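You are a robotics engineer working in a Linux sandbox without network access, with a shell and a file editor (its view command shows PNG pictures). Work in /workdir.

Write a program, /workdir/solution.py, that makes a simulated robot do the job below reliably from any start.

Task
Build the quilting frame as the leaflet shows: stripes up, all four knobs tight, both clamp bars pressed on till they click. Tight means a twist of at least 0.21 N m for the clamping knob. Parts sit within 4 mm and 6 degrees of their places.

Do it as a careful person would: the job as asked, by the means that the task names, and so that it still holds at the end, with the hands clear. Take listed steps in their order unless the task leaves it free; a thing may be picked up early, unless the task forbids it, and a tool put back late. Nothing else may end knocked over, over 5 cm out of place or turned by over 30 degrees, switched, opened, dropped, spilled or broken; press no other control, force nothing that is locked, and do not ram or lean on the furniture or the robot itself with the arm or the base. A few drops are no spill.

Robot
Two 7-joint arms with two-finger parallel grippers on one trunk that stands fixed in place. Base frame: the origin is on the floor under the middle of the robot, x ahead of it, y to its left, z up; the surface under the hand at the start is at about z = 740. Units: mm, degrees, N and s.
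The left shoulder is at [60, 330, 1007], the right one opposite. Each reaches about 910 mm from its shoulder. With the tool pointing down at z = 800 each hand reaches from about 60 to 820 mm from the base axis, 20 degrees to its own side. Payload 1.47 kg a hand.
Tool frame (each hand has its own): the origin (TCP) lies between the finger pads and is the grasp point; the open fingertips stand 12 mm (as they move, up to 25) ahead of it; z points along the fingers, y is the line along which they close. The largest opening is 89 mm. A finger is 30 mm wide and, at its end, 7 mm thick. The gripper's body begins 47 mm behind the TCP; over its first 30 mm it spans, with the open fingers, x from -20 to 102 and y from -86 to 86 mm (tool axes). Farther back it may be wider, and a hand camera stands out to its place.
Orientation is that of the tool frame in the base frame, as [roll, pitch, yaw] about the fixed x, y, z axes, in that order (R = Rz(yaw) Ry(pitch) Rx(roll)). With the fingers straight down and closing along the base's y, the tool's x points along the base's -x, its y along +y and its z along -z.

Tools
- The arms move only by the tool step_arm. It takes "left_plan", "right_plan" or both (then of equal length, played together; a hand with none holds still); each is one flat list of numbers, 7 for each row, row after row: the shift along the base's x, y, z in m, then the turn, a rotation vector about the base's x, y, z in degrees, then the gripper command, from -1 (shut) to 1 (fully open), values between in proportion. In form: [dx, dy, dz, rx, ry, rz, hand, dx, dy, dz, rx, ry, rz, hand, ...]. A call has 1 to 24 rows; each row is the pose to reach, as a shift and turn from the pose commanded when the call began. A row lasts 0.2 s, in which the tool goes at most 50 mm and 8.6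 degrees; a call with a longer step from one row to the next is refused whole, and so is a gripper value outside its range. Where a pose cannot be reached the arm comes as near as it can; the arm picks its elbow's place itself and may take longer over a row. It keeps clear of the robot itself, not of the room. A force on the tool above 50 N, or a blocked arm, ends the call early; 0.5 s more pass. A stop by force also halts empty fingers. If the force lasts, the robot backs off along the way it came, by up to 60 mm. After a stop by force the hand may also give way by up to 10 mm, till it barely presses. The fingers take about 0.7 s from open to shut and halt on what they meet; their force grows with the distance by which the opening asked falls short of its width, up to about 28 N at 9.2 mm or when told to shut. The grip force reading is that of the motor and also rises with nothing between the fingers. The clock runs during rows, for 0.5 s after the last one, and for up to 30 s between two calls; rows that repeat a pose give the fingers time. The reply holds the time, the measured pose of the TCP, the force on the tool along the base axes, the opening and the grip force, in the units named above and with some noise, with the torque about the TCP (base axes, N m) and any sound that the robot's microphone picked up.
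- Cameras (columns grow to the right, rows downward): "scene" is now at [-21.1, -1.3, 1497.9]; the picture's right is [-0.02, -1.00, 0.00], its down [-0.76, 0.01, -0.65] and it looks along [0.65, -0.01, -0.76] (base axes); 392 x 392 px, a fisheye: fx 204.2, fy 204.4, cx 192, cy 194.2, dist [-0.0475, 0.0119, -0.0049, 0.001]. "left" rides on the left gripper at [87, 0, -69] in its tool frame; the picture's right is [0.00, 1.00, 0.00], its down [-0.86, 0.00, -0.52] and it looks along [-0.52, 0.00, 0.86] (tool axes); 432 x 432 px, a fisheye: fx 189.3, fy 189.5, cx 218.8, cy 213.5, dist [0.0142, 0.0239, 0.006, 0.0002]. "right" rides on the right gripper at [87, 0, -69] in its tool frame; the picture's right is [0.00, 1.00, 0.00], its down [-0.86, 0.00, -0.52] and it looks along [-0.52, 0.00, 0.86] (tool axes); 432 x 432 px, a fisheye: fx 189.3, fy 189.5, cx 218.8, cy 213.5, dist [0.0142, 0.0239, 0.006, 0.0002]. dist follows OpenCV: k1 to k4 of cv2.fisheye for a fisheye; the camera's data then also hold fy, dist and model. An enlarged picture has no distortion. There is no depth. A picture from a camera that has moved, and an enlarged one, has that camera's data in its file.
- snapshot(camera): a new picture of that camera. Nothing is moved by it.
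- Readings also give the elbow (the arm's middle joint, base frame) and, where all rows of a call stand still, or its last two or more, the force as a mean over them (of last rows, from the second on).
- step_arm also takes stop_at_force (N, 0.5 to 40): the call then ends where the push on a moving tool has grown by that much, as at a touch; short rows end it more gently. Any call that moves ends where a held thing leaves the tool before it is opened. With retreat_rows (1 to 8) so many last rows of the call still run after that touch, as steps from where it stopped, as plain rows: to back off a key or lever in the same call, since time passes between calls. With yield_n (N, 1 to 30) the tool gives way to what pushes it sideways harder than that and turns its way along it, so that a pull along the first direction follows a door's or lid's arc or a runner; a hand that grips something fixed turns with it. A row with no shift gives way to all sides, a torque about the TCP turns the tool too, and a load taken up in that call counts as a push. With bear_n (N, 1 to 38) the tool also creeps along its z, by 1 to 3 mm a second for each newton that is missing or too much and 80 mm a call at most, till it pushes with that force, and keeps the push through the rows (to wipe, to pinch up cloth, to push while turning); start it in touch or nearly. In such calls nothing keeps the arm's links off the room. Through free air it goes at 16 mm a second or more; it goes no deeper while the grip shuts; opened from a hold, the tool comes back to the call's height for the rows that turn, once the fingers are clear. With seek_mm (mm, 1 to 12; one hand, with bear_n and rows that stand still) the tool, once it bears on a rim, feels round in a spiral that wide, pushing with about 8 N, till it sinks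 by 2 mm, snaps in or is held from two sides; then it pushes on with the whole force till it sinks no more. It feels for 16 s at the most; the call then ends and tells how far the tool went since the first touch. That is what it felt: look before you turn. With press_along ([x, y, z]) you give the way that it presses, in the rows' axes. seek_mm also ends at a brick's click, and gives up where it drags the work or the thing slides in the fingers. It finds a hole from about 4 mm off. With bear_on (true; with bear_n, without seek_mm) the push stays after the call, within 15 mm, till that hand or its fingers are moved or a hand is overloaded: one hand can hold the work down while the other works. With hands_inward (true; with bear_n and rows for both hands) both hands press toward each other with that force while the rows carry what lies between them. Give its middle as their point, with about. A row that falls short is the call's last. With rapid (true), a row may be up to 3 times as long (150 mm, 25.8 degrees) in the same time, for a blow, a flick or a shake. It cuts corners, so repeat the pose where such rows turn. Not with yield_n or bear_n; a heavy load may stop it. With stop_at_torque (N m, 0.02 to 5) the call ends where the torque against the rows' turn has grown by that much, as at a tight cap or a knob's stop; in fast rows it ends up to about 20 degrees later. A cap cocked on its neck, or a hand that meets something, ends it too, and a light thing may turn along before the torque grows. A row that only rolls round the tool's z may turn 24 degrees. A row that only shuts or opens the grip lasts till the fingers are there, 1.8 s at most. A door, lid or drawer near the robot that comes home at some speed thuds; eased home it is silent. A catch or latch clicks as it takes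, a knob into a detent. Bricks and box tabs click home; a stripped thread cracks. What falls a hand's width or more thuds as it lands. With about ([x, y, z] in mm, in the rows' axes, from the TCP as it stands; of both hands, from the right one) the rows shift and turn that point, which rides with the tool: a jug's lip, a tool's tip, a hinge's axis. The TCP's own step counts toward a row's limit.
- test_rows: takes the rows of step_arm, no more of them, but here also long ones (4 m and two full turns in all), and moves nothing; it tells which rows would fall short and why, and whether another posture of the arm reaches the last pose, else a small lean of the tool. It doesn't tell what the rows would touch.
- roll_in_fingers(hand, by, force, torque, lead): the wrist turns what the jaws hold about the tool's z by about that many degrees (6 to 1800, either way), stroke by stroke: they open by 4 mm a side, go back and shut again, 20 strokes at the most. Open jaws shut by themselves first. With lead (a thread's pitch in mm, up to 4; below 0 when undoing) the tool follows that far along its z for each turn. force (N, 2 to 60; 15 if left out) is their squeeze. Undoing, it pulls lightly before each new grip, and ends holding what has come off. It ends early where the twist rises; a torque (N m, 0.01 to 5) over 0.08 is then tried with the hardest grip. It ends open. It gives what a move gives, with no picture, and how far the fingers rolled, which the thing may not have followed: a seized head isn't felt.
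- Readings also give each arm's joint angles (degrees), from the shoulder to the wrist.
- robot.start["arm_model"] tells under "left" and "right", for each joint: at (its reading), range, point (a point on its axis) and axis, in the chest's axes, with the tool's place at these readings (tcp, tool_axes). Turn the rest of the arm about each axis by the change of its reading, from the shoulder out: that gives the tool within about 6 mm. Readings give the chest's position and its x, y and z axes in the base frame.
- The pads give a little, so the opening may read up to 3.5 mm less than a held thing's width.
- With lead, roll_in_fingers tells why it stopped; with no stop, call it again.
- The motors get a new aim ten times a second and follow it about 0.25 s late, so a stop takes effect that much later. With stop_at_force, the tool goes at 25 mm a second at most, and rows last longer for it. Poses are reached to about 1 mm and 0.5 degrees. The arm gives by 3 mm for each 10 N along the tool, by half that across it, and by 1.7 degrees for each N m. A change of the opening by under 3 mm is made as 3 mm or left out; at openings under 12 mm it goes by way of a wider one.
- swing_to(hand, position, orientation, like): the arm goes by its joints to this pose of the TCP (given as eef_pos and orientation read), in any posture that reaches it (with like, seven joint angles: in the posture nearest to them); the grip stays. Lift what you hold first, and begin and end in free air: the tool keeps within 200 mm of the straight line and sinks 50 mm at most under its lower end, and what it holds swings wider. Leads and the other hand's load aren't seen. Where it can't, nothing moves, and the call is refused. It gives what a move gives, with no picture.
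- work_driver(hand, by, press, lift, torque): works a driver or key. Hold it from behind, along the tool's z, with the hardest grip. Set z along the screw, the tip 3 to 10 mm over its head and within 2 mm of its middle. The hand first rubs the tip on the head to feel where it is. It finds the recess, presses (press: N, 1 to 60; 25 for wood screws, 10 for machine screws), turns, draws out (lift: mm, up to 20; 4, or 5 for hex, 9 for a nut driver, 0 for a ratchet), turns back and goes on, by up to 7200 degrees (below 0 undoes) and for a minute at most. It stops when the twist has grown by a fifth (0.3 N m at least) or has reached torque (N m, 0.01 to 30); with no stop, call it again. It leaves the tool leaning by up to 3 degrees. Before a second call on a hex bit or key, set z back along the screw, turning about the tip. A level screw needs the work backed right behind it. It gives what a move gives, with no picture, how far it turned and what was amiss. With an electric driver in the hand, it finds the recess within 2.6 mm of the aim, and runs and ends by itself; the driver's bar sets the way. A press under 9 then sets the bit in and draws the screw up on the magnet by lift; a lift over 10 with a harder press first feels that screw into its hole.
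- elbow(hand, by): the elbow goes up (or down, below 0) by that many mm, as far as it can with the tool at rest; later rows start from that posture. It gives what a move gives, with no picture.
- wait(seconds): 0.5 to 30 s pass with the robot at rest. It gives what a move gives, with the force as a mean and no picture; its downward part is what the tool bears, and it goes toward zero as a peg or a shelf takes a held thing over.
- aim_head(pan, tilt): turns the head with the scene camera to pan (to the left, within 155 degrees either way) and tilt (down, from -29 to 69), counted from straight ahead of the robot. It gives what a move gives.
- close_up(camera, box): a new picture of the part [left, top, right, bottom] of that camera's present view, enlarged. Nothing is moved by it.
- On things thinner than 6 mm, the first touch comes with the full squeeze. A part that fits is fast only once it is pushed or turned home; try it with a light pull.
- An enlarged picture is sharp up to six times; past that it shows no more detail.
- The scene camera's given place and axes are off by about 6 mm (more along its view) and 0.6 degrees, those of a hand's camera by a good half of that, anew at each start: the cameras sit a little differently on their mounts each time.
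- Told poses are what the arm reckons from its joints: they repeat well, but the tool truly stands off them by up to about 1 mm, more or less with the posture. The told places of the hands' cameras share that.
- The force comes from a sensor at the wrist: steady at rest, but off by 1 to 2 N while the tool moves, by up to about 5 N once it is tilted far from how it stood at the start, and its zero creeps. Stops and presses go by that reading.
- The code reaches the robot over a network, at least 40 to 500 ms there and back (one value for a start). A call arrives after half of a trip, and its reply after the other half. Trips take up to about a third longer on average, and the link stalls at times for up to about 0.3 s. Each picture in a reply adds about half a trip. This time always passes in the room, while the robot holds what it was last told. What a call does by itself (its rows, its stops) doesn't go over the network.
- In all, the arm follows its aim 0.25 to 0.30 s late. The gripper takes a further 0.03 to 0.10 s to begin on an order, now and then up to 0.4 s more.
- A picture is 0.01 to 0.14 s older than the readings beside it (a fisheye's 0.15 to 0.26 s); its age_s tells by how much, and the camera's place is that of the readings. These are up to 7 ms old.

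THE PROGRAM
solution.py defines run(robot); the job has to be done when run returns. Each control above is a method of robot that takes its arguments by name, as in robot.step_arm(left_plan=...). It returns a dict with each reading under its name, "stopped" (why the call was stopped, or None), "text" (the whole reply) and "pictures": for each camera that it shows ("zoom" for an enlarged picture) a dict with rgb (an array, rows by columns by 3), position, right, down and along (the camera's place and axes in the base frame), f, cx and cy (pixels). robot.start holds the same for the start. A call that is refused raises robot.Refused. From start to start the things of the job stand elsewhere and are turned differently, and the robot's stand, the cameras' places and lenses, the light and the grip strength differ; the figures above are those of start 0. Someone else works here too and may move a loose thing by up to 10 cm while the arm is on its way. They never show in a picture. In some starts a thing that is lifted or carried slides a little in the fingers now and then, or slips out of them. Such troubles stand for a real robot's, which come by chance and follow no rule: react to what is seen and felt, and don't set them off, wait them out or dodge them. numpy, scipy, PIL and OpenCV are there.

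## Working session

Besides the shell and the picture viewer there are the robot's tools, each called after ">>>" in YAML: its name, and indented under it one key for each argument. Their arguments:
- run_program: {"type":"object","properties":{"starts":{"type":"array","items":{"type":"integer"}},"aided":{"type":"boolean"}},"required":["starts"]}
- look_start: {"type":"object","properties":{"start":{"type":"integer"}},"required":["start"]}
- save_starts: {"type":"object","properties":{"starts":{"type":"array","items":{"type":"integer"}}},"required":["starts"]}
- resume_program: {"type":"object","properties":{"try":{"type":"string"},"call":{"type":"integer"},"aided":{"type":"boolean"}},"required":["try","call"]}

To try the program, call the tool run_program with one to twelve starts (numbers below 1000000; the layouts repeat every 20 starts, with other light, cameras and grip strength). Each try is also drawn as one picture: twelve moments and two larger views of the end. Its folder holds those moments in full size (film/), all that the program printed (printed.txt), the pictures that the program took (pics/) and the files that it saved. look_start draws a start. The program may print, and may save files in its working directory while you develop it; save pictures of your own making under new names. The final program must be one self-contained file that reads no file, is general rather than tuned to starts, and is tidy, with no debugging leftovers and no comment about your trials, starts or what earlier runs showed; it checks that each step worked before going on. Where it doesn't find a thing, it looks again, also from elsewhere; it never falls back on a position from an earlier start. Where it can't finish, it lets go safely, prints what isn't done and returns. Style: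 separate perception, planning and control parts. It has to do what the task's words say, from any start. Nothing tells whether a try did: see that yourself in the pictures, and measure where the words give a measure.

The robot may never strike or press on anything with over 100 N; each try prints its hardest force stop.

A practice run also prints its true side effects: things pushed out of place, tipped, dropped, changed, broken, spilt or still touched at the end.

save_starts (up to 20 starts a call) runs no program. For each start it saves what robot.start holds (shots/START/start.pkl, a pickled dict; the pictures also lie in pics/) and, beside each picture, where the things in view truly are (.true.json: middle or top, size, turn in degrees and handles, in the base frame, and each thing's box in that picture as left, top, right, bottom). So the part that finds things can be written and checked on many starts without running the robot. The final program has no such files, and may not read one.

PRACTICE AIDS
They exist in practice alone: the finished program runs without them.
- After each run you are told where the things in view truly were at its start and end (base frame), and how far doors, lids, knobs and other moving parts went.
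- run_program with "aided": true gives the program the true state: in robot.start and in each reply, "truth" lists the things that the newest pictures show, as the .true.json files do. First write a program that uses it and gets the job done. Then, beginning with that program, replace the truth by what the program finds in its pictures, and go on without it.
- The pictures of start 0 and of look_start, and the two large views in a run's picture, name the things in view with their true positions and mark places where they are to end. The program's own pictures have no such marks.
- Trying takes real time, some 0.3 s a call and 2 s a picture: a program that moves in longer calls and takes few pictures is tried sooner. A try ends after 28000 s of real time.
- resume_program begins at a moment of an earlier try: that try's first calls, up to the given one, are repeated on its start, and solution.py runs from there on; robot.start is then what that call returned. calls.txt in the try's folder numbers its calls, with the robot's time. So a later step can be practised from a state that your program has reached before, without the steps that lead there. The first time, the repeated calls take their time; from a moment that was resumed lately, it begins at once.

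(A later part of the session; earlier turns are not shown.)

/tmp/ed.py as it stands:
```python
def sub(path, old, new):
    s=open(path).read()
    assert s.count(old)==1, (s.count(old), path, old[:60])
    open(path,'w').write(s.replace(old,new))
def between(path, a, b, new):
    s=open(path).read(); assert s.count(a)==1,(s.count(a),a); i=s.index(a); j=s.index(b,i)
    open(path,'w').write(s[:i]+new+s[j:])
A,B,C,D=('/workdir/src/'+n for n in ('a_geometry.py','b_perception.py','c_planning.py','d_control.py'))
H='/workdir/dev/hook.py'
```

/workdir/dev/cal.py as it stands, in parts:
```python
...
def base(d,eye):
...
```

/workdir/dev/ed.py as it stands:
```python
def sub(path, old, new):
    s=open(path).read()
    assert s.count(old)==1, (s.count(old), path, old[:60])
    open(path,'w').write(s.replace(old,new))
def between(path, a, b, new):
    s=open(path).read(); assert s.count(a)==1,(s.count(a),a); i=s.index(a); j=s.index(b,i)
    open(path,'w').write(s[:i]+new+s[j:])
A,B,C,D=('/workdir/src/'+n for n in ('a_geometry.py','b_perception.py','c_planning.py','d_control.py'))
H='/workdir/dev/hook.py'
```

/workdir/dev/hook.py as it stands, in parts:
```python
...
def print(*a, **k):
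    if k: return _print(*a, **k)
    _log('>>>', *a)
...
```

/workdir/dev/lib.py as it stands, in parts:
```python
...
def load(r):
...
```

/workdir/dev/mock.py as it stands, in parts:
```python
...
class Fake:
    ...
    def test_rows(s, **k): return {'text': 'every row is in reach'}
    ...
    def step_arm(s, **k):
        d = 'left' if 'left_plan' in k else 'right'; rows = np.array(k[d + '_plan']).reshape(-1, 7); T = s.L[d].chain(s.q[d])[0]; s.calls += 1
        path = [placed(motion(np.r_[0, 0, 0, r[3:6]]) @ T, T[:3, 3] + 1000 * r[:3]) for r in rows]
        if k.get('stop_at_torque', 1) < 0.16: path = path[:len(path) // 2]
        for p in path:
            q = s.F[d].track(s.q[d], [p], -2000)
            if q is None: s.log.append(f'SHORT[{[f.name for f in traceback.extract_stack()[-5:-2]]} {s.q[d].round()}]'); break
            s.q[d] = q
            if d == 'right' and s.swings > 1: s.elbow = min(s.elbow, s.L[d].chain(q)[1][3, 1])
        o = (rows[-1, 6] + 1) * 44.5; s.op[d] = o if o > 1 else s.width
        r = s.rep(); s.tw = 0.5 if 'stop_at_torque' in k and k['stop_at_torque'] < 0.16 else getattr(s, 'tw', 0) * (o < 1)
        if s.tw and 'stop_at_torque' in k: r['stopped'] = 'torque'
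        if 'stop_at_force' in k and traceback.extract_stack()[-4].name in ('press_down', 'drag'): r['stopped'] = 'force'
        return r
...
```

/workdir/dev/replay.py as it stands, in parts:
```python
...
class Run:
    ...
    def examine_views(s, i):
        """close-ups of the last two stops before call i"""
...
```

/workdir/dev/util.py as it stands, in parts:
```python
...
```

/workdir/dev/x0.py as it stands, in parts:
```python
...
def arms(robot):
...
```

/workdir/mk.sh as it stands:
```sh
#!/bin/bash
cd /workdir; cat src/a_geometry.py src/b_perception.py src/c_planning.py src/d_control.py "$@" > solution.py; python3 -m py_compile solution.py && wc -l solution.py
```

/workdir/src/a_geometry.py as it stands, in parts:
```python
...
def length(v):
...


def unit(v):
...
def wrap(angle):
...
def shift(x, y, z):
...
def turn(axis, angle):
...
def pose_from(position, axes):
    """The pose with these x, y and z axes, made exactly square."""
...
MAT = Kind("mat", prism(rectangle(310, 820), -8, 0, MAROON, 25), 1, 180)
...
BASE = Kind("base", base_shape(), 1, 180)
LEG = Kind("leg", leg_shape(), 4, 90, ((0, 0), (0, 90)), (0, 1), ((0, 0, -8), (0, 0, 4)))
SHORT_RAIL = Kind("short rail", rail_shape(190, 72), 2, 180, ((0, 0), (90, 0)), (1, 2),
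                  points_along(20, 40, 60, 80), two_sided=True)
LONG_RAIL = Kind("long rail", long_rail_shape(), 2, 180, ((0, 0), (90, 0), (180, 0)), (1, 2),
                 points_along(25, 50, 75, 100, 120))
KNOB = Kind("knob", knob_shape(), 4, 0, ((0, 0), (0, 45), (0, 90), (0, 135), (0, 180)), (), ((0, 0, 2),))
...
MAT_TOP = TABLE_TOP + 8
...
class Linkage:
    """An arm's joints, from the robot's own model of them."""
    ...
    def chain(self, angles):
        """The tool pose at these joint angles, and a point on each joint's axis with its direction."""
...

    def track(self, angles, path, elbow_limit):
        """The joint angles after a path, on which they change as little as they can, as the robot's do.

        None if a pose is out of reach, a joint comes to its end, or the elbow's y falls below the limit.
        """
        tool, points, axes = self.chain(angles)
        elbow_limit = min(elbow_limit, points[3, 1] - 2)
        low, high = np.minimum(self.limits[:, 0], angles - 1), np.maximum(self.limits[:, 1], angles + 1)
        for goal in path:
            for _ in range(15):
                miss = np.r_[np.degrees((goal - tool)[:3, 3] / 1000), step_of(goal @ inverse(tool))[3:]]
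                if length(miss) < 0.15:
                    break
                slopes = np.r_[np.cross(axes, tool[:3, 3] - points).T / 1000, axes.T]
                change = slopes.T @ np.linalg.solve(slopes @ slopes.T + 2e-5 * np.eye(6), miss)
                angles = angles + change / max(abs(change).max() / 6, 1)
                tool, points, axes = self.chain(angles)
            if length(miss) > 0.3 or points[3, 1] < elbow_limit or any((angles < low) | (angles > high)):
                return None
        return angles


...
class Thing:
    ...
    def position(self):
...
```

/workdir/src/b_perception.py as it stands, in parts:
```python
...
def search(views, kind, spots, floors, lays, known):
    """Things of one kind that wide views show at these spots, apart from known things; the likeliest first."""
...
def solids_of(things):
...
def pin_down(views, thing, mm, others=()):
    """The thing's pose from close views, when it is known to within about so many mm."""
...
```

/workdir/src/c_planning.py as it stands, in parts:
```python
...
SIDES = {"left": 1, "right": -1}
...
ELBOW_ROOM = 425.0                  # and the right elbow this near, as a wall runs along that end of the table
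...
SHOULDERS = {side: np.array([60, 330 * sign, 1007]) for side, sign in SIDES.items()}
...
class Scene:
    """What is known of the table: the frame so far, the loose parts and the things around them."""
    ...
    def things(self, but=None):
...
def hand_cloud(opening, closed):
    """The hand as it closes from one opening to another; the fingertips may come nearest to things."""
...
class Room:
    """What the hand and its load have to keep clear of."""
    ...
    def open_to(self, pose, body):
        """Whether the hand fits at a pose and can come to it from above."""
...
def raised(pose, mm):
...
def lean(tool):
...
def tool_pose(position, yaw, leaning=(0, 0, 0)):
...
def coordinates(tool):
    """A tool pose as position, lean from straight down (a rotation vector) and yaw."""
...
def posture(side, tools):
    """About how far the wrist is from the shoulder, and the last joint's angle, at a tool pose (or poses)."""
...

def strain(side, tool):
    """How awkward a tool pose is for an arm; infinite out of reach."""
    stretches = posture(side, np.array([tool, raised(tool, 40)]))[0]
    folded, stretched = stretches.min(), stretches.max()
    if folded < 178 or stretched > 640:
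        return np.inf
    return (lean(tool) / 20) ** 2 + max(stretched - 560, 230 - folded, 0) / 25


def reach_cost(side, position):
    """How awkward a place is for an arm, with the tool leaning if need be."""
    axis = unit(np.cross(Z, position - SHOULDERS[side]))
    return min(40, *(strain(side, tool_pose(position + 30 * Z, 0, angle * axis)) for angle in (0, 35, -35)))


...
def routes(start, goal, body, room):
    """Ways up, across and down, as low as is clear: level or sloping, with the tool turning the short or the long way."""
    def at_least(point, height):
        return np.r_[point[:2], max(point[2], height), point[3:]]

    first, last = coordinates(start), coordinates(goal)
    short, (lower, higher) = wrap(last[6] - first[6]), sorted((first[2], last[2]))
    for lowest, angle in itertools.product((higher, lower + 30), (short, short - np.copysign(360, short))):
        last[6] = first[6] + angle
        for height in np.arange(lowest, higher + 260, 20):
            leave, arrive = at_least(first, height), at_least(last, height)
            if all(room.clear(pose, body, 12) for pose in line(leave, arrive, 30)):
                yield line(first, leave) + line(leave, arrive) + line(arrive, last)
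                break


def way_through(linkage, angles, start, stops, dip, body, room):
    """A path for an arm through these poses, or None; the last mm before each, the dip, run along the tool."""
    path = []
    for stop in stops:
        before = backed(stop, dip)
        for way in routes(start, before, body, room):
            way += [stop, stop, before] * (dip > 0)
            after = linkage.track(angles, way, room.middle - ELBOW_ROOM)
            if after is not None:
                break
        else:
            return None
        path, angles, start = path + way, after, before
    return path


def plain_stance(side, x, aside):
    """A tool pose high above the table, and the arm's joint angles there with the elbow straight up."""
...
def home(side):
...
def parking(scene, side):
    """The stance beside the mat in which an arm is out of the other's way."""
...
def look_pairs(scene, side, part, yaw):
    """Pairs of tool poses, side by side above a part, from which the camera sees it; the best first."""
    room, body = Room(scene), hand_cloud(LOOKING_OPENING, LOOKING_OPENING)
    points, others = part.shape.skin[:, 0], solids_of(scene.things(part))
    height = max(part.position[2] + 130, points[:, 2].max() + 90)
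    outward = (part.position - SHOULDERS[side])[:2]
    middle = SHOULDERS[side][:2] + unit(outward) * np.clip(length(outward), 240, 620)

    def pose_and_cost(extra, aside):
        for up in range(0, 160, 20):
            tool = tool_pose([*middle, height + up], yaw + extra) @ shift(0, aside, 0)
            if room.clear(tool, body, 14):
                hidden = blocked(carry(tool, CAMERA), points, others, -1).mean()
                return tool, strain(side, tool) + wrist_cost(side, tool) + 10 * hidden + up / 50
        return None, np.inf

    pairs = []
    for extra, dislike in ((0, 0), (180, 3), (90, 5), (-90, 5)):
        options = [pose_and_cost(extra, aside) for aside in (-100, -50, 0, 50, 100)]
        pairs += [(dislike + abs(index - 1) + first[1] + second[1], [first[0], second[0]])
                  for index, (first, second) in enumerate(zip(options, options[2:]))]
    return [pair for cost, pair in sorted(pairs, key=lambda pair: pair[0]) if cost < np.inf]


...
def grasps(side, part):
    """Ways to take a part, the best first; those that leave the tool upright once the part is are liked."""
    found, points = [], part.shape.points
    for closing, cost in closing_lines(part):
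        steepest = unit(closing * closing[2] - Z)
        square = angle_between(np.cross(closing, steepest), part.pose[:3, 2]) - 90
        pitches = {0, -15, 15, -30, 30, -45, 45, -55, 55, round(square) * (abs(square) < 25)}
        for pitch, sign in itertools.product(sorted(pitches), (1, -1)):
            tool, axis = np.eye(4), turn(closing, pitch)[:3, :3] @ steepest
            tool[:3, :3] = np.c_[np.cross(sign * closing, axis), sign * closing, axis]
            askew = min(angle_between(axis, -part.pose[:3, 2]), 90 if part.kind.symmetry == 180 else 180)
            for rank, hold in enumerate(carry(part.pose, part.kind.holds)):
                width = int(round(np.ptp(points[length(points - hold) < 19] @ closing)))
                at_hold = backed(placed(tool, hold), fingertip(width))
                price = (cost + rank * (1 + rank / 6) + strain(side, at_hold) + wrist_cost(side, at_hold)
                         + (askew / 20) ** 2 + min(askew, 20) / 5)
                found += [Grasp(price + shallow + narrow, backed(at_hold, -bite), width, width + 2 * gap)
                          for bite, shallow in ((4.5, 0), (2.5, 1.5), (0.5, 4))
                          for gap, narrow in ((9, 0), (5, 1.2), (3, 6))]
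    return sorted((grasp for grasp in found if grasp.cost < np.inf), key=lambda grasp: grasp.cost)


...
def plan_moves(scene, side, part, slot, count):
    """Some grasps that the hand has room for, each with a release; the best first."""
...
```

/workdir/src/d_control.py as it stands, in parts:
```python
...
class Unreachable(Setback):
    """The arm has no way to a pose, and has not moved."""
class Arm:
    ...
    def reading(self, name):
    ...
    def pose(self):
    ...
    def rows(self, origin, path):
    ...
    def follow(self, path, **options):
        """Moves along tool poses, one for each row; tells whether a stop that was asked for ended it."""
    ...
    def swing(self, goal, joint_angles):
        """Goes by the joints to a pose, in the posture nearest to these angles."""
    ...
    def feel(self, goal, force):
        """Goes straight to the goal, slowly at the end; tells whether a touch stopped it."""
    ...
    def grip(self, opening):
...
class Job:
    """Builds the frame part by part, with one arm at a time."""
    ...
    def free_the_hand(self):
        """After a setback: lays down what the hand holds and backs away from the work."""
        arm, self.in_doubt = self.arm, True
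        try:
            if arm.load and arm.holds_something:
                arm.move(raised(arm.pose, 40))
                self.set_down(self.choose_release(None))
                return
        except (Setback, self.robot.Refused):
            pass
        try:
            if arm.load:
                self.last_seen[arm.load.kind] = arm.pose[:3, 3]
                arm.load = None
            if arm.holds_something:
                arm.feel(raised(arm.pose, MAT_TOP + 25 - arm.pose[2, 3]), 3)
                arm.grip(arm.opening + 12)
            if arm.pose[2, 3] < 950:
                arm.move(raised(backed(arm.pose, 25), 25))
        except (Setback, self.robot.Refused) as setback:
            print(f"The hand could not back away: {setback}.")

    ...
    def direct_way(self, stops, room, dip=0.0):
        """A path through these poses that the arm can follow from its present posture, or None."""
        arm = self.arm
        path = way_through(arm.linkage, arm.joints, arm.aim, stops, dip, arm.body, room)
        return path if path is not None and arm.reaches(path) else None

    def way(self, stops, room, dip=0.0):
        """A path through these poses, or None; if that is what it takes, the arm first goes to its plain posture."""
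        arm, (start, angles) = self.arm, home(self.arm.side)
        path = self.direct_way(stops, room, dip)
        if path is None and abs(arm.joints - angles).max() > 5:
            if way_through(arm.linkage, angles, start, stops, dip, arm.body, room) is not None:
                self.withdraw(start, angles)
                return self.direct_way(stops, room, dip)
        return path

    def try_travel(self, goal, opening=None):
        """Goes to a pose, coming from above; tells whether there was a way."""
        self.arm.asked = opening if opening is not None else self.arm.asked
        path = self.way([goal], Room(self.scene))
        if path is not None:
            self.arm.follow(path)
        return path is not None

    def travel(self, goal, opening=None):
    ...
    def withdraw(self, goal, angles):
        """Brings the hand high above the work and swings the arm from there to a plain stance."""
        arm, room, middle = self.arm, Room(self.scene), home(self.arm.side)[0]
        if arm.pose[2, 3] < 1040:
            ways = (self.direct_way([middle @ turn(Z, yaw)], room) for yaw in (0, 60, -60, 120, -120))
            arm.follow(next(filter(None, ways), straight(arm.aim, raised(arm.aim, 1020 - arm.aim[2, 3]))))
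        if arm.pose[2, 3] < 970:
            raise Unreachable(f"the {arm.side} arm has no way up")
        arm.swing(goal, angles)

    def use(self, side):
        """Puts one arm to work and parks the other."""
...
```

View /workdir/runs/019_start13/film.png

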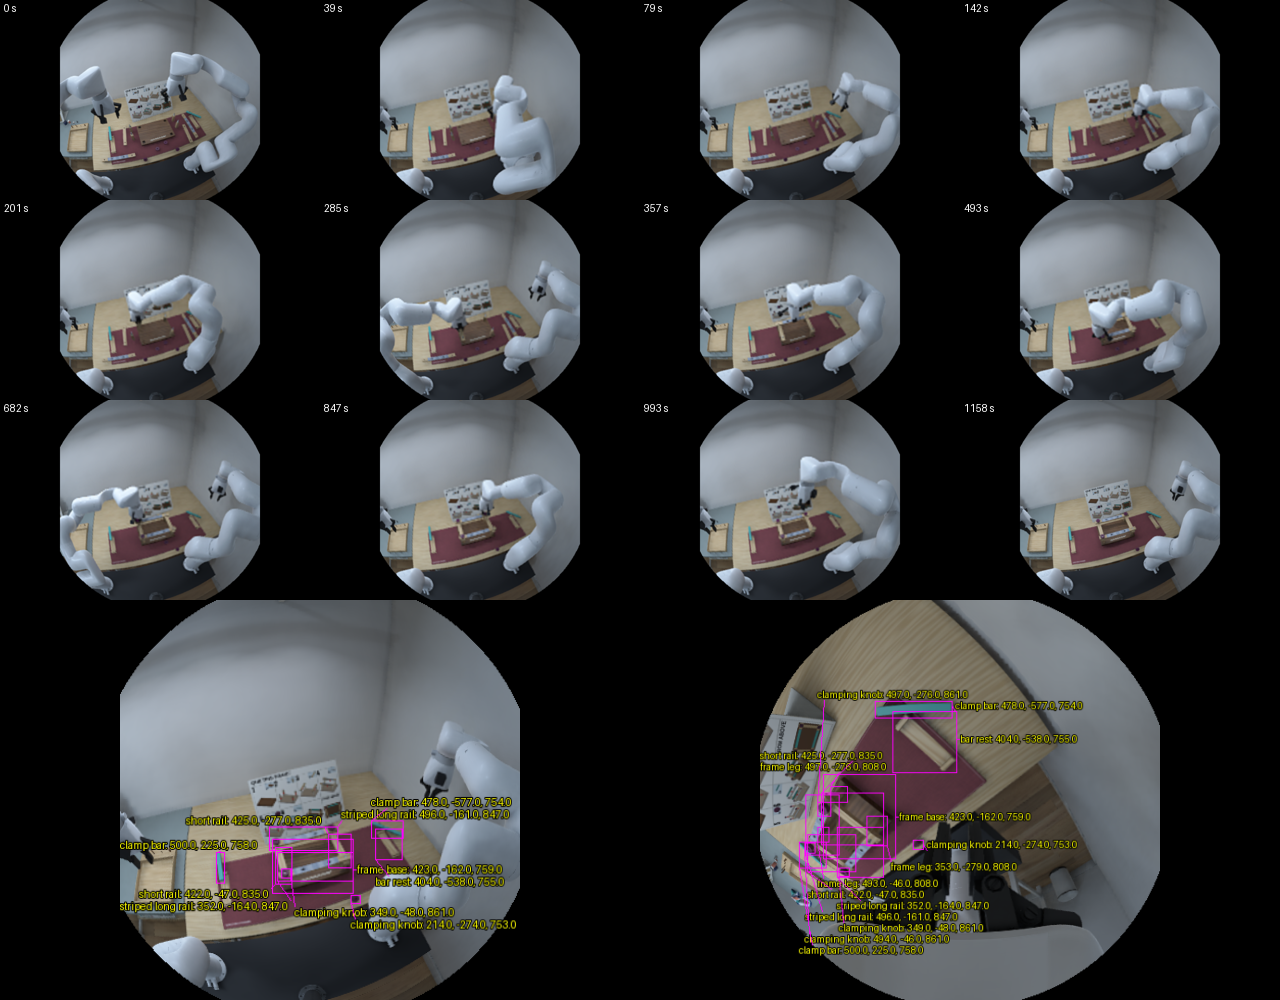

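```bash
cd /workdir/dev; cat lib.py; cat > s13.py <<'E'
from replay import *
R = Run('019_start13')
views = R.examine_views(445)
sc = Scene(Thing(BASE, shift(423.5, -162.6, 759) @ turn(Z, -0.8)))
sc.mat = Thing(MAT, sc.base.pose @ shift(-45, 0, -11))
for s in sc.slots: s.filled = s.kind in (LEG, SHORT_RAIL, LONG_RAIL)
k = pin_down(views, Thing(KNOB, shift(213.5, -273.5, 752)), 8, solids_of(sc.things()))
print(k.score, k.pose)
pickle.dump(k.pose, open('/tmp/k13.pkl', 'wb'))
E
OMP_NUM_THREADS=1 python3 s13.py; grep -n "test:" ../runs/019_start13/trace.txt | tail -12 | cut -c1-260;  grep -n "test:" ../runs/019_start1/trace.txt | head -12 | cut -c1-260
```

```text
import sys,time;sys.path.insert(0,'/workdir/dev')
from util import *
import pickle,glob
exec(open('/workdir/src/a_geometry.py').read());exec(open('/workdir/src/b_perception.py').read());exec(open('/workdir/src/c_planning.py').read());exec(open('/workdir/src/d_control.py').read())
np.set_printoptions(precision=2,suppress=True,linewidth=200)
NAMES={'frame base':BASE,'frame leg':LEG,'short rail':SHORT_RAIL,'striped long rail':LONG_RAIL,'clamping knob':KNOB,'clamp bar':BAR,'bar rest':REST,'red project board':MAT,'quilting frame leaflet':LEAFLET}
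_init=View.__init__
def _keep(self,rgb,*a,**k): self.rgb=rgb;_init(self,rgb,*a,**k)
View.__init__=_keep
def toolpose(l):
    T=np.eye(4);T[:3,:3]=l['R'];T[:3,3]=l['p'];return T
def alltruth(L):
    T={}
    for l in L:
        for t in l['truth'] or []: T[(t['name'],tuple(np.round(np.array(t['centre'])/6)))]=t
    return [t for t in T.values() if t['name'] in NAMES]
def draw(view,things,rgb=None,s=1.5,others=()):
    if rgb is None:
        rgb=view.rgb
    im=cv2.resize((np.sqrt(rgb[:,:,::-1]/255)*255).astype(np.uint8),None,fx=s,fy=s,interpolation=cv2.INTER_CUBIC)
    for t in things:
        e=view.visible(t.kind.shape,t.pose,others).edges
        for u,v in (view.project(carry(t.pose,e[:,0]))+.5)*s-.5: cv2.circle(im,(int(u*8),int(v*8)),8,(0,255,0) if t.score>.5 else (0,0,255),-1,cv2.LINE_AA,3)
        u,v=view.project(t.position)*s;cv2.putText(im,f'{t.kind.name[:3]}{t.score:.2f}',(int(u)+8,int(v)),0,.45,(0,255,255),1)
    return im
def closeview(l,corr=np.eye(4),cast=0,dist=200):
    pic=l['pic'];return View(pic['rgb'],cast,camera_pose(pic)@corr,pic['f'],(pic['cx'],pic['cy']),dist,hand_shape(round(l['opening'])).at(toolpose(l)).solids[:8])
def load(r):
    d=glob.glob(f'/workdir/runs/01[01]_start{r}')[-1];L=pickle.load(open(d+'/log.pkl','rb'));return d,L,alltruth(L)
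RUNS=[3,8,20,25,26,27,29,33,34,35,36,37,38,39]
0.9008516533141459 [[   0.09    0.65   -0.76  213.53]
 [  -0.99    0.1    -0.03 -273.36]
 [   0.05    0.76    0.65  753.33]
 [   0.      0.      0.      1.  ]]
7:#29 t40     test: right hand would fall short: row 14, 15, 16, 17, 18, 19, 20, 21, 22, 23 (row 14: joint 2, 7 at its end (1 is at the shoulder); short by 3.0 mm and 129.0 degrees; another posture of the arm reaches the last pose)
8:#30 t40     test: right hand would fall short: row 22, 23, 24 (row 22: the arm would meet the robot's body; short by 3.0 mm and 118.0 degrees; another posture of the arm reaches the last pose)
285:#370 t437     test: right hand would fall short: row 21 (row 21: the arm would meet the robot's body; short by 0.0 mm and 4.0 degrees; another posture of the arm reaches the last pose)
381:#473 t621     test: left hand would fall short: row 16, 17, 18, 19, 20, 21, 22, 23, 24 (row 16: joint 7 at its end (1 is at the shoulder); short by 3.0 mm and 81.0 degrees; another posture of the arm reaches the last pose)
598:#696 t1009     test: left hand would fall short: row 24 (row 24: the arm would meet the robot's body; short by 3.0 mm and 107.0 degrees; another posture of the arm reaches the last pose)
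663:#757 t1122     test: left hand would fall short: row 24 (row 24: the arm would meet the robot's body; short by 3.0 mm and 107.0 degrees; another posture of the arm reaches the last pose)
462:#566 t1052     test: left hand would fall short: row 21 (row 21: joint 7 at its end (1 is at the shoulder); short by 0.0 mm and 4.0 degrees; another posture of the arm reaches the last pose)
463:#567 t1052     test: left hand would fall short: row 1, 2, 3, 4, 5, 6, 7, 8, 9 (row 1: the arm would meet the other arm; short by 10.0 mm and 0.0 degrees; another posture of the arm reaches the last pose)
464:#568 t1052     test: left hand would fall short: row 1, 2, 3, 4, 5, 6, 7, 8, 9 (row 1: the arm would meet the other arm; short by 10.0 mm and 0.0 degrees; another posture of the arm reaches the last pose)
465:#569 t1052     test: left hand would fall short: row 1, 2, 3, 4, 5, 6, 7, 8, 9 (row 1: the arm would meet the other arm; short by 10.0 mm and 0.0 degrees; another posture of the arm reaches the last pose)
466:#570 t1052     test: left hand would fall short: row 1, 2, 3, 4, 5, 6, 7, 8, 9, 10 (row 1: the arm would meet the other arm; short by 10.0 mm and 0.0 degrees; another posture of the arm reaches the last pose)
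467:#571 t1052     test: left hand would fall short: row 1, 2, 3, 4, 5, 6, 7, 8 (row 1: the arm would meet the other arm; short by 10.0 mm and 0.0 degrees; another posture of the arm reaches the last pose)
471:#574 t1059     test: left hand would fall short: row 1, 2, 3, 4, 5, 6 (row 1: the arm would meet the other arm; short by 15.0 mm and 0.0 degrees; another posture of the arm reaches the last pose)
472:#575 t1059     test: left hand would fall short: row 1, 2, 3, 4, 5, 6, 7, 8 (row 1: the arm would meet the other arm; short by 19.0 mm and 0.0 degrees; another posture of the arm reaches the last pose)
473:#576 t1059     test: left hand would fall short: row 1, 2, 3, 4, 5, 6, 7, 8, 9 (row 1: the arm would meet the other arm; short by 19.0 mm and 0.0 degrees; another posture of the arm reaches the last pose)
474:#577 t1059     test: left hand would fall short: row 1, 2, 3, 4, 5, 6, 7, 8, 9 (row 1: the arm would meet the other arm; short by 19.0 mm and 0.0 degrees; another posture of the arm reaches the last pose)
475:#578 t1059     test: left hand would fall short: row 1, 2, 3, 4, 5, 6, 7, 8, 9, 10 (row 1: the arm would meet the other arm; short by 19.0 mm and 0.0 degrees; another posture of the arm reaches the last pose)
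476:#579 t1059     test: left hand would fall short: row 1, 2, 3, 4, 5, 6, 7 (row 1: the arm would meet the other arm; short by 19.0 mm and 0.0 degrees; another posture of the arm reaches the last pose)
```

```bash
cd /workdir; python3 - <<E
import json,glob
for n in range(20):
    seen={}
    for f in glob.glob(f'shots/{n}/pics/*.true.json'):
        d=json.load(open(f))
        for t in (d if isinstance(d,list) else d.get('things',[])):
            seen[(t['name'],tuple(round(x) for x in t['centre']))]=t
    b=[k[1] for k in seen if k[0]=='frame base']
    print(n,b,[ (k[1][:2],t.get('tilt'), round(min(((k[1][0]-60)**2+(k[1][1]-s*330)**2)**.5 for s in (1,-1)))) for k,t in seen.items() if 'knob' in k[0]])
E
```

```text
0 [(473, -178, 759)] [((308, 67), 0, 361), ((316, -164), 0, 305), ((292, -227), 0, 254), ((254, -299), 90, 196)]
1 [(437, -65, 759)] [((275, -210), 0, 246), ((345, -263), 0, 293), ((231, 48), 0, 330), ((221, -151), 0, 241)]
2 [(570, -126, 759)] [((429, -136), 0, 417), ((413, -28), 0, 465), ((409, 47), 0, 449), ((376, -299), 0, 318)]
3 [(570, 14, 759)] [((391, 216), 0, 350), ((384, 6), 0, 458), ((406, 115), 0, 407), ((389, 60), 0, 426)]
4 [(412, -54, 759)] [((302, 144), 0, 305), ((346, -260), 0, 294), ((217, 107), 0, 273), ((284, -37), 0, 369)]
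5 [(518, -37, 759)] [((307, -117), 48, 326), ((376, -47), 0, 424), ((322, -51), 0, 383), ((334, -229), 0, 292)]
6 [(475, 24, 759)] [((339, 113), 0, 353), ((320, 207), 0, 288), ((324, 54), 0, 382), ((288, -75), 0, 342)]
7 [(573, -28, 759)] [((599, 216), 0, 551), ((380, -192), 0, 348), ((399, 7), 0, 468), ((507, -209), 0, 463)]
8 [(527, -23, 759)] [((332, -249), 0, 284), ((376, -120), 0, 379), ((385, 89), 0, 405), ((418, -202), 0, 380)]
9 [(516, -103, 759)] [((325, -6), 0, 419), ((330, 90), 0, 361), ((414, -304), 0, 355), ((324, -207), 0, 291)]
10 [(563, -45, 759)] [((375, -70), 0, 408), ((385, -305), 0, 326), ((446, -220), 0, 401), ((364, 39), 0, 421)]
11 [(415, -82, 759)] [((275, -2), 0, 392), ((241, 121), 0, 276), ((217, -128), 0, 256), ((240, -208), 0, 217)]
12 [(505, -19, 759)] [((350, 146), 0, 343), ((327, -114), 0, 343), ((369, 197), 0, 336), ((318, -285), 0, 262)]
13 [(423, -163, 759)] [((299, -208), 0, 268), ((211, -21), 48, 344), ((214, -274), 48, 164), ((266, -131), 0, 286)]
14 [(418, -52, 759)] [((243, -24), 0, 357), ((233, 200), 0, 216), ((254, 60), 0, 332), ((249, -219), 0, 219)]
15 [(564, -71, 759)] [((411, 96), 0, 422), ((390, 150), 0, 376), ((412, -306), 0, 353), ((435, -163), 0, 411)]
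16 [(558, -169, 759)] [((495, 31), 0, 528), ((367, -203), 0, 332), ((485, -375), 0, 427), ((372, -112), 0, 381)]
17 [(563, -80, 759)] [((407, -274), 0, 351), ((376, -157), 0, 360), ((473, -270), 0, 417), ((411, -334), 0, 351)]
18 [(468, 30, 759)] [((248, 106), 90, 292), ((386, -158), 0, 369), ((340, 177), 0, 319), ((319, -169), 0, 305)]
19 [(473, -128, 759)] [((265, -82), 37, 322), ((326, -350), 0, 267), ((264, -212), 33, 236), ((341, -104), 0, 361)]
```

```bash
cd /workdir/dev; cat > s13b.py <<'E'
from lib import *
st = pickle.load(open('/workdir/shots/13/start.pkl', 'rb'))
L = {d: Linkage(st['arm_model'][d], pose_from(st['chest position'], st['chest axes'])) for d in SIDES}
sc = Scene(Thing(BASE, shift(423.5, -162.6, 759) @ turn(Z, -0.8)))
sc.mat = Thing(MAT, sc.base.pose @ shift(-45, 0, -11))
for s in sc.slots: s.filled = s.kind in (LEG, SHORT_RAIL, LONG_RAIL)
k = Thing(KNOB, pickle.load(open('/tmp/k13.pkl', 'rb')), 1); sc.loose = [k]
slot = [s for s in sc.slots if s.kind is KNOB][0]
for side in SIDES:
    G = grasps(side, k); room = Room(sc, k)
    ok = [g for g in G if room.open_to(g.tool, g.body)]
    print(side, len(G), len(ok), [(round(g.cost), coordinates(g.tool)[3:].round()) for g in ok[:60:9]])
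    P = plan_moves(sc, side, k, slot, 16)
    T, q = home(side)
    for g, r in P[:12]:
        print('  ', round(g.cost), coordinates(g.tool).round(), round(r.cost), coordinates(r.tool).round(), way_through(L[side], q, T, [g.tool], 30, hand_cloud(50, 50), room) is not None, way_through(L[side], q, T, [g.tool, r.tool], 30, hand_cloud(50, 50), room) is not None)
print(st['arm_model']['right'])
E
OMP_NUM_THREADS=1 python3 s13b.py
```

```text
left 558 54 [(11, array([   0.,    0.,    0., -178.])), (36, array([  0.,   0.,   0., 167.])), (40, array([   0.,    0.,    0., -163.])), (46, array([   0.,    0.,    0., -163.])), (95, array([ 0.,  0.,  0., 92.])), (100, array([ 0.,  0.,  0., 92.]))]
   11 [ 212. -273.  775.    0.    0.    0. -178.] 44 [254. -95. 781.  29.  -2.   0.  86.] True True
   11 [ 212. -273.  775.    0.    0.    0. -178.] 44 [249. -93. 781.  24. -16.   0.  56.] True True
   36 [ 212. -273.  775.    0.    0.    0.  167.] 52 [254. -91. 783.  19.  -1.   0.  71.] True True
   36 [ 212. -273.  775.    0.    0.    0. -163.] 52 [254. -91. 783.  19.  -1.   0. 101.] True True
   36 [ 212. -273.  775.    0.    0.    0.  167.] 53 [251. -90. 783.  16. -11.   0.  41.] True True
   36 [ 212. -273.  775.    0.    0.    0. -163.] 52 [251. -90. 783.  16. -11.   0.  71.] True True
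   46 [ 218. -275.  778.    3.   15.    0.  -13.] 54 [250. -74. 784. -32. -13.   0.  99.] True False
   46 [ 218. -275.  778.    3.   15.    0.  -13.] 54 [245. -77. 784. -21. -27.   0. 129.] True True
   90 [ 212. -273.  775.    0.    0.    0.   92.] 53 [254. -91. 783.  19.  -1.   0.  -4.] True False
   90 [ 212. -273.  775.    0.    0.    0.   92.] 53 [256.  -4. 783. -19.   1.   0. 176.] True False
   96 [ 212. -273.  775.    0.    0.    0.  -88.] 52 [249. -85. 783.  -1. -19.   0.  86.] False False
   96 [ 212. -273.  775.    0.    0.    0.  -88.] 52 [249. -88. 783.   8. -17.   0. 116.] False False
right 198 0 []
{'at': [80.69, -43.69, -46.24, 116.28, -30.26, 96.27, -140.21], 'range': [[-175.0, 175.0], [-116.0, 118.0], [-175.0, 175.0], [-3.0, 181.0], [-175.0, 175.0], [-95.0, 178.0], [-175.0, 175.0]], 'point': [[60.0, -330.0, 0.0], [60.0, -330.0, 0.0], [27.2, -529.7, 211.9], [68.9, -510.0, 236.9], [349.0, -325.4, 340.7], [349.0, -325.4, 340.7], [407.3, -276.7, 243.6]], 'axis': [[0.0, 0.0, 1.0], [-0.9868, 0.1618, 0.0], [-0.1118, -0.6817, 0.723], [-0.5981, 0.6272, 0.4989], [0.7611, 0.6396, 0.1083], [-0.6432, 0.7657, -0.0024], [0.0009, -0.0024, -1.0]], 'slides': [False, False, False, False, False, False, False], 'tcp': [407.5, -277.1, 93.8], 'tool_axes': [[-1.0, -0.0041, -0.0008], [-0.0041, 1.0, -0.0024], [0.0009, -0.0024, -1.0]]}
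```

View /workdir/runs/019_start13/film/11_1158s.png

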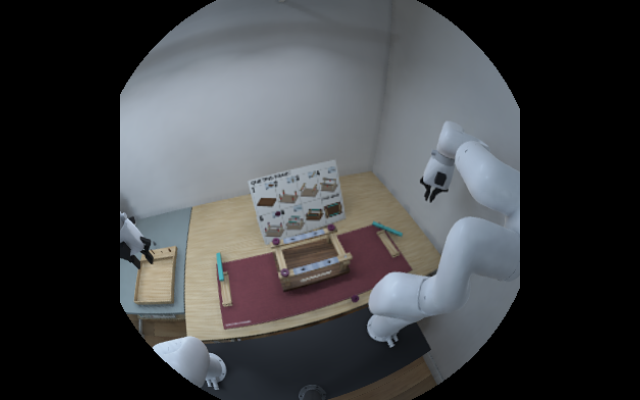

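```bash
cd /workdir; cat > dev/exp_reach.py <<'E'


import re
def run(robot):
    job = Job(robot); sc = job.scene
    sc.base.pose = shift(423, -163, 759); sc.mat.pose = shift(378, -163, 748)
    sc.loose = [Thing(LEG, shift(x, y, 802)) for x in (410, 485) for y in (28, -352)]
    for other, me in (('right', 'left'), ('left', 'right')):
        s = SIDES[other]
        job.arm = job.arms[me]; job.withdraw(*parking(sc, me))
        for x, aside in ((350, 620), (420, 480), (200, 660), (60, 660), (-100, 620)):
            job.arm = job.arms[other]
            try: job.withdraw(*plain_stance(other, x, aside))
            except Exception as e: print('no stance', x, aside, e); continue
            print(other, 'parked', x, aside, job.arm.joints, job.arm.reading('elbow'))
            job.arm = arm = job.arms[me]; job.withdraw(*plain_stance(me, 400, 220))
            for yaw in (-178, -90, 2):
                out = []
                for z in (775, 880, 980):
                    for ang in (10, 35, 60):
                        d = np.array([np.cos(np.radians(ang)), -s * np.sin(np.radians(ang)), 0])
                        p0 = np.array([60, s * 330, z]); radii = np.arange(300, 100, -12)
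                        y = -s * yaw
                        c0 = coordinates(arm.aim); c1 = np.r_[p0 + 330 * d, 0, 0, 0, c0[6] + wrap(y - c0[6])]
                        lead = [tool_pose((c0 + (c1 - c0) * f)[:3], (c0 + (c1 - c0) * f)[6]) for f in (0.25, 0.5, 0.75, 1)]
                        path = lead + [tool_pose(p0 + r * d, y) for r in radii]
                        t = robot.test_rows(**arm.rows(arm.aim, path))['text']
                        m = re.search(r'\(row (\d+): ([^;]*)', t)
                        out.append('ok' if not m else (f"{radii[int(m[1]) - 5]}" if int(m[1]) > 4 else 'lead') + {'o': 'A', 'r': 'B'}.get(m[2].split('meet the ')[-1][0], '?' + m[2][:8]))
                    out.append('|')
                print('   yaw', yaw, *out)
            job.withdraw(*parking(sc, me))
E
./mk.sh dev/exp_reach.py
```

```text
2073 solution.py
```

>>> run_program:
  starts: [13]
  aided: true

```text
start 13: the program crashed; ended at 40 s after 152 calls; force stops 1, the hardest at 99 N; side effects: none; picture: runs/020_start13/film.png
truly, at the start (base frame, mm): frame base middle [423.0, -163.0, 759.0], turned -89.0 degrees; frame leg middle [480.0, 28.0, 802.0], turned -89.0 degrees; frame leg middle [486.0, -352.0, 802.0], turned -89.0 degrees; frame leg middle [405.0, 27.0, 802.0], turned -89.0 degrees; frame leg middle [411.0, -353.0, 802.0], turned -89.0 degrees; short rail middle [456.0, 95.0, 754.0], turned -5.0 degrees; striped long rail middle [262.0, 183.0, 754.0], turned 91.0 degrees; short rail middle [315.0, -415.0, 754.0], turned -5.0 degrees; striped long rail middle [383.0, -473.0, 754.0], turned 1.0 degrees; clamping knob middle [299.0, -208.0, 756.0], turned -7.0 degrees; clamping knob middle [211.0, -21.0, 753.0], turned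 -93.0 degrees; clamping knob middle [214.0, -274.0, 753.0], turned -87.0 degrees; clamping knob middle [266.0, -131.0, 756.0], turned 86.0 degrees; clamp bar middle [500.0, 225.0, 758.0], turned -174.0 degrees; clamp bar middle [478.0, -577.0, 754.0], turned -135.0 degrees; bar rest middle [392.0, 212.0, 755.0], turned -89.0 degrees
truly, at the end (base frame, mm): frame base middle [423.0, -163.0, 759.0], turned -89.0 degrees; frame leg middle [480.0, 28.0, 802.0], turned -89.0 degrees; frame leg middle [486.0, -352.0, 802.0], turned -89.0 degrees; frame leg middle [405.0, 27.0, 802.0], turned -89.0 degrees; frame leg middle [411.0, -353.0, 802.0], turned -89.0 degrees; short rail middle [456.0, 95.0, 754.0], turned -5.0 degrees; striped long rail middle [262.0, 183.0, 754.0], turned 91.0 degrees; short rail middle [315.0, -415.0, 754.0], turned -5.0 degrees; striped long rail middle [383.0, -473.0, 754.0], turned 1.0 degrees; clamping knob middle [299.0, -208.0, 756.0], turned -7.0 degrees; clamping knob middle [211.0, -21.0, 753.0], turned -93.0 degrees; clamping knob middle [214.0, -274.0, 753.0], turned -87.0 degrees; clamping knob middle [266.0, -131.0, 756.0], turned 86.0 degrees; clamp bar middle [500.0, 225.0, 758.0], turned -174.0 degrees; clamp bar middle [478.0, -577.0, 754.0], turned -135.0 degrees; bar rest middle [392.0, 212.0, 755.0], turned -89.0 degrees
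right parked 350 620 [-37.  -13.2  -7.1 112.1  -1.5  81.2   1.5] [  42.9 -326.  1304.1]
   yaw -178 156A 156A 168A | 144A 180A 180A | 132A 180A 192A |
   yaw -90 156A 156A 168A | 144A 168A 180A | 168A 204A 192A |
   yaw 2 168B 156A 168A | 180A 204A 180A | 180A 216A 192A |
right parked 420 480 [-17.9 -17.2  -3.9 115.9  -1.2  81.4   1.2] [  24.  -322.1 1302. ]
   yaw -178 132A 132A 168A | 132A 156A 168A | ok 144A 168A |
   yaw -90 144B 132A 168A | 144A 144A 168A | 144A 180A 168A |
   yaw 2 168B 132A 168A | 168A 192A 168A | 156A 204A 180A |
right parked 200 660 [-6.670e+01 -2.330e+01 -1.000e-01  1.212e+02 -3.000e-01  8.200e+01
  4.000e-01] [  33. -268. 1297.]
   yaw -178 168A 168A 156A | 180A 180A 168A | 180A 192A 204A |
   yaw -90 168A 168A 156A | 180A 168A 168A | 204A 180A 192A |
   yaw 2 168A 168A 156A | 216A 168A 168A | 228A 216A 204A |
right parked 60 660 [-87.1 -29.1  -2.2 125.6  -1.   83.4   1. ] [  52.8 -233.9 1289. ]
   yaw -178 168A 156A 156A | 192A 180A 180A | 192A 192A 192A |
   yaw -90 180A 156A 156A | 180A 180A 180A | 228A 192A 192A |
   yaw 2 168A 156A 156A | 216A 180A 180A | 240A 228A 204A |
right parked -100 620 [-115.   -28.7   -3.   125.3   -1.4   83.4    1.6] [  98.1 -242.9 1289.1]
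   yaw -178 168A 156A 120A | 180A 168A 156A | 204A 192A 192A |
   yaw -90 168A 156A 108A | 180A 168A 156A | 216A 192A 192A |
   yaw 2 168A 156A 120A | 180A 180A 156A | 240A 192A 192A |
Traceback (most recent call last):
  File "solution.py", line 2051, in run
    job.arm = job.arms[me]; job.withdraw(*parking(sc, me))
                            ~~~~~~~~~~~~^^^^^^^^^^^^^^^^^^
  File "solution.py", line 1668, in withdraw
    arm.swing(goal, angles)
    ~~~~~~~~~^^^^^^^^^^^^^^
  File "solution.py", line 1440, in swing
    raise Setback(reply["stopped"])
<run_path>.Setback: stopped (right hand): the force on the tool passed its limit at 99 N (the readings are from after the stop); the commanded pose is now the measured one
```

```bash
cd /workdir/dev; python3 - <<'E'
from ed import *
between(A, '    def track(self, angles, path, elbow_limit):', '        low, high = np.minimum', '''    def track(self, angles, path, leeway):
        """The joint angles after a path, on which they change as little as they can, as the robot's do.

        None if a pose is out of reach, a joint comes to its end, or a leeway of the arm is used up.
        """
        tool, points, axes = self.chain(angles)
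        least = np.minimum(leeway(tool, points[3]) - 2, 0)
''')
sub(A, 'if length(miss) > 0.3 or points[3, 1] < elbow_limit or any((angles < low) | (angles > high)):',
       'if length(miss) > 0.3 or any(leeway(tool, points[3]) < least) or any((angles < low) | (angles > high)):')
sub(C, '''def strain(side, tool):
    """How awkward a tool pose is for an arm; infinite out of reach."""
    stretches = posture(side, np.array([tool, raised(tool, 40)]))[0]
    folded, stretched = stretches.min(), stretches.max()
    if folded < 178 or stretched > 640:
        return np.inf
    return (lean(tool) / 20) ** 2 + max(stretched - 560, 230 - folded, 0) / 25
''', '''def wrist_room(side, tool):
    """How much nearer the wrist may come to the other arm's shoulder."""
    wrist = tool[:3, 3] - 200 * tool[:3, 2]
    return length((wrist - SHOULDERS[side] * [1, -1, 1])[:2]) - np.interp(wrist[2], [975, 1080, 1180], [172, 190, 215])


def strain(side, tool):
    """How awkward a tool pose is for an arm; infinite out of reach."""
    stretches, room = posture(side, np.array([tool, raised(tool, 40)]))[0], wrist_room(side, raised(tool, 60))
    folded, stretched = stretches.min(), stretches.max()
    if folded < 178 or stretched > 640 or room < 0:
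        return np.inf
    return (lean(tool) / 20) ** 2 + max(stretched - 560, 230 - folded, 0) / 25 + max(50 - room, 0) / 10
''')
sub(C, '''    axis = unit(np.cross(Z, position - SHOULDERS[side]))
    return min(40, *(strain(side, tool_pose(position + 30 * Z, 0, angle * axis)) for angle in (0, 35, -35)))''',
'''    leans = [0 * X] + [angle * axis for angle in (20, -20, 35, -35) for axis in (X, Y)]
    return min(40, *(strain(side, tool_pose(position + 30 * Z, 0, leaning)) for leaning in leans))''')
sub(C, 'itertools.product((higher, lower + 30), (short,', 'itertools.product((higher, lower + 30, lower), (short,')
sub(C, '''def way_through(linkage, angles, start, stops, dip, body, room):
    """A path for an arm through these poses, or None; the last mm before each, the dip, run along the tool."""
    path = []
''', '''def way_through(side, linkage, angles, start, stops, dip, body, room):
    """A path for an arm through these poses, or None; the last mm before each, the dip, run along the tool."""
    def leeway(tool, elbow):
        return np.array([elbow[1] - room.middle + ELBOW_ROOM, wrist_room(side, tool)])

    path = []
''')
sub(C, 'linkage.track(angles, way, room.middle - ELBOW_ROOM)', 'linkage.track(angles, way, leeway)')
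sub(C, '''    outward = (part.position - SHOULDERS[side])[:2]
    middle = SHOULDERS[side][:2] + unit(outward) * np.clip(length(outward), 240, 620)
''', '''    middle = part.position[:2]
    for name, shoulder in SHOULDERS.items():
        outward = middle - shoulder[:2]
        middle = shoulder[:2] + unit(outward) * np.clip(length(outward), 250, 640 if name == side else np.inf)
''')
sub(C, 'pitches = {0, -15, 15, -30,', 'pitches = {0, -8, 8, -15, 15, -30,')
sub(D, 'way_through(arm.linkage, arm.joints,', 'way_through(arm.side, arm.linkage, arm.joints,')
sub(D, 'way_through(arm.linkage, angles,', 'way_through(arm.side, arm.linkage, angles,')
sub(D, '''        self.arm.asked = opening if opening is not None else self.arm.asked
        path = self.way([goal], Room(self.scene))
        if path is not None:
            self.arm.follow(path)
        return path is not None
''', '''        arm, before = self.arm, self.arm.asked
        arm.asked = before if opening is None else opening
        path = self.way([goal], Room(self.scene))
        if path is None:
            arm.asked = before
            return False
        arm.follow(path)
        return True
''')
sub(D, '''            if arm.load:
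                self.last_seen[arm.load.kind] = arm.pose[:3, 3]
                arm.load = None
            if arm.holds_something:
                arm.feel(raised(arm.pose, MAT_TOP + 25 - arm.pose[2, 3]), 3)
                arm.grip(arm.opening + 12)
''', '''            if arm.load:
                self.last_seen[arm.load.kind], arm.load = arm.pose[:3, 3], None
                if arm.holds_something:
                    arm.feel(raised(arm.pose, MAT_TOP + 25 - arm.pose[2, 3]), 3)
            if arm.holds_something:
                arm.grip(arm.opening + 12)
''')
sub(D, '''            raise Unreachable(f"the {arm.side} arm has no way up")
        arm.swing(goal, angles)''', '''            raise Unreachable(f"the {arm.side} arm has no way up")
        if arm.contorted and length((goal - middle)[:3, 3]) > 1:
            arm.swing(*home(arm.side))
        arm.swing(goal, angles)''')
E
sed -i 's/, -2000)/, lambda t, e: np.ones(1))/g' mock.py; sed -i 's/way_through(L\[side\]/way_through(side, L[side]/g' s13b.py
cat >> s13b.py <<'E'
for side in SIDES:
    print(side, reach_cost(side, k.position), [[coordinates(t).round()[[0,1,2,6]] for t in p] for p in look_pairs(sc, side, k, -178)[:4]])
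E
OMP_NUM_THREADS=1 python3 s13b.py | cut -c1-400 | grep -v "'at'"
```

```text
left 306 9 [(47, array([  3.,  15.,   0., -13.]))]
   47 [ 218. -275.  778.    3.   15.    0.  -13.] 54 [250. -74. 784. -32. -13.   0.  99.] True False
   47 [ 218. -275.  778.    3.   15.    0.  -13.] 54 [245. -77. 784. -21. -27.   0. 129.] True False
   99 [ 212. -267.  778.  -15.   -1.    0.   92.] 53 [ 249.  -80.  786.  -15.  -15.    0. -147.] True True
   99 [ 212. -267.  778.  -15.   -1.    0.   92.] 53 [257. -93. 786.  20.   6.   0.   3.] True True
   105 [ 212. -267.  778.  -15.   -1.    0.  -88.] 52 [247. -87. 786.   6. -20.   0.  93.] False False
   105 [ 212. -267.  778.  -15.   -1.    0.  -88.] 53 [249. -91. 786.  15. -15.   0. 123.] False False
right 198 0 []
left 1.9256915494644011 [[array([ 291., -144.,  883., -178.]), array([ 295., -243.,  883., -178.])], [array([ 293., -193.,  883., -178.]), array([ 296., -293.,  883., -178.])], [array([ 295., -243.,  883.,    2.]), array([ 291., -144.,  883.,    2.])], [array([ 296., -293.,  883.,    2.]), array([ 293., -193.,  883.,    2.])]]
right 3.062499999999996 [[array([ 293., -193.,  883., -178.]), array([ 296., -293.,  883., -178.])], [array([ 291., -144.,  883., -178.]), array([ 295., -243.,  883., -178.])], [array([ 295., -243.,  883., -178.]), array([ 298., -343.,  883., -178.])], [array([ 295., -243.,  903.,  -88.]), array([ 394., -240.,  903.,  -88.])]]
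```

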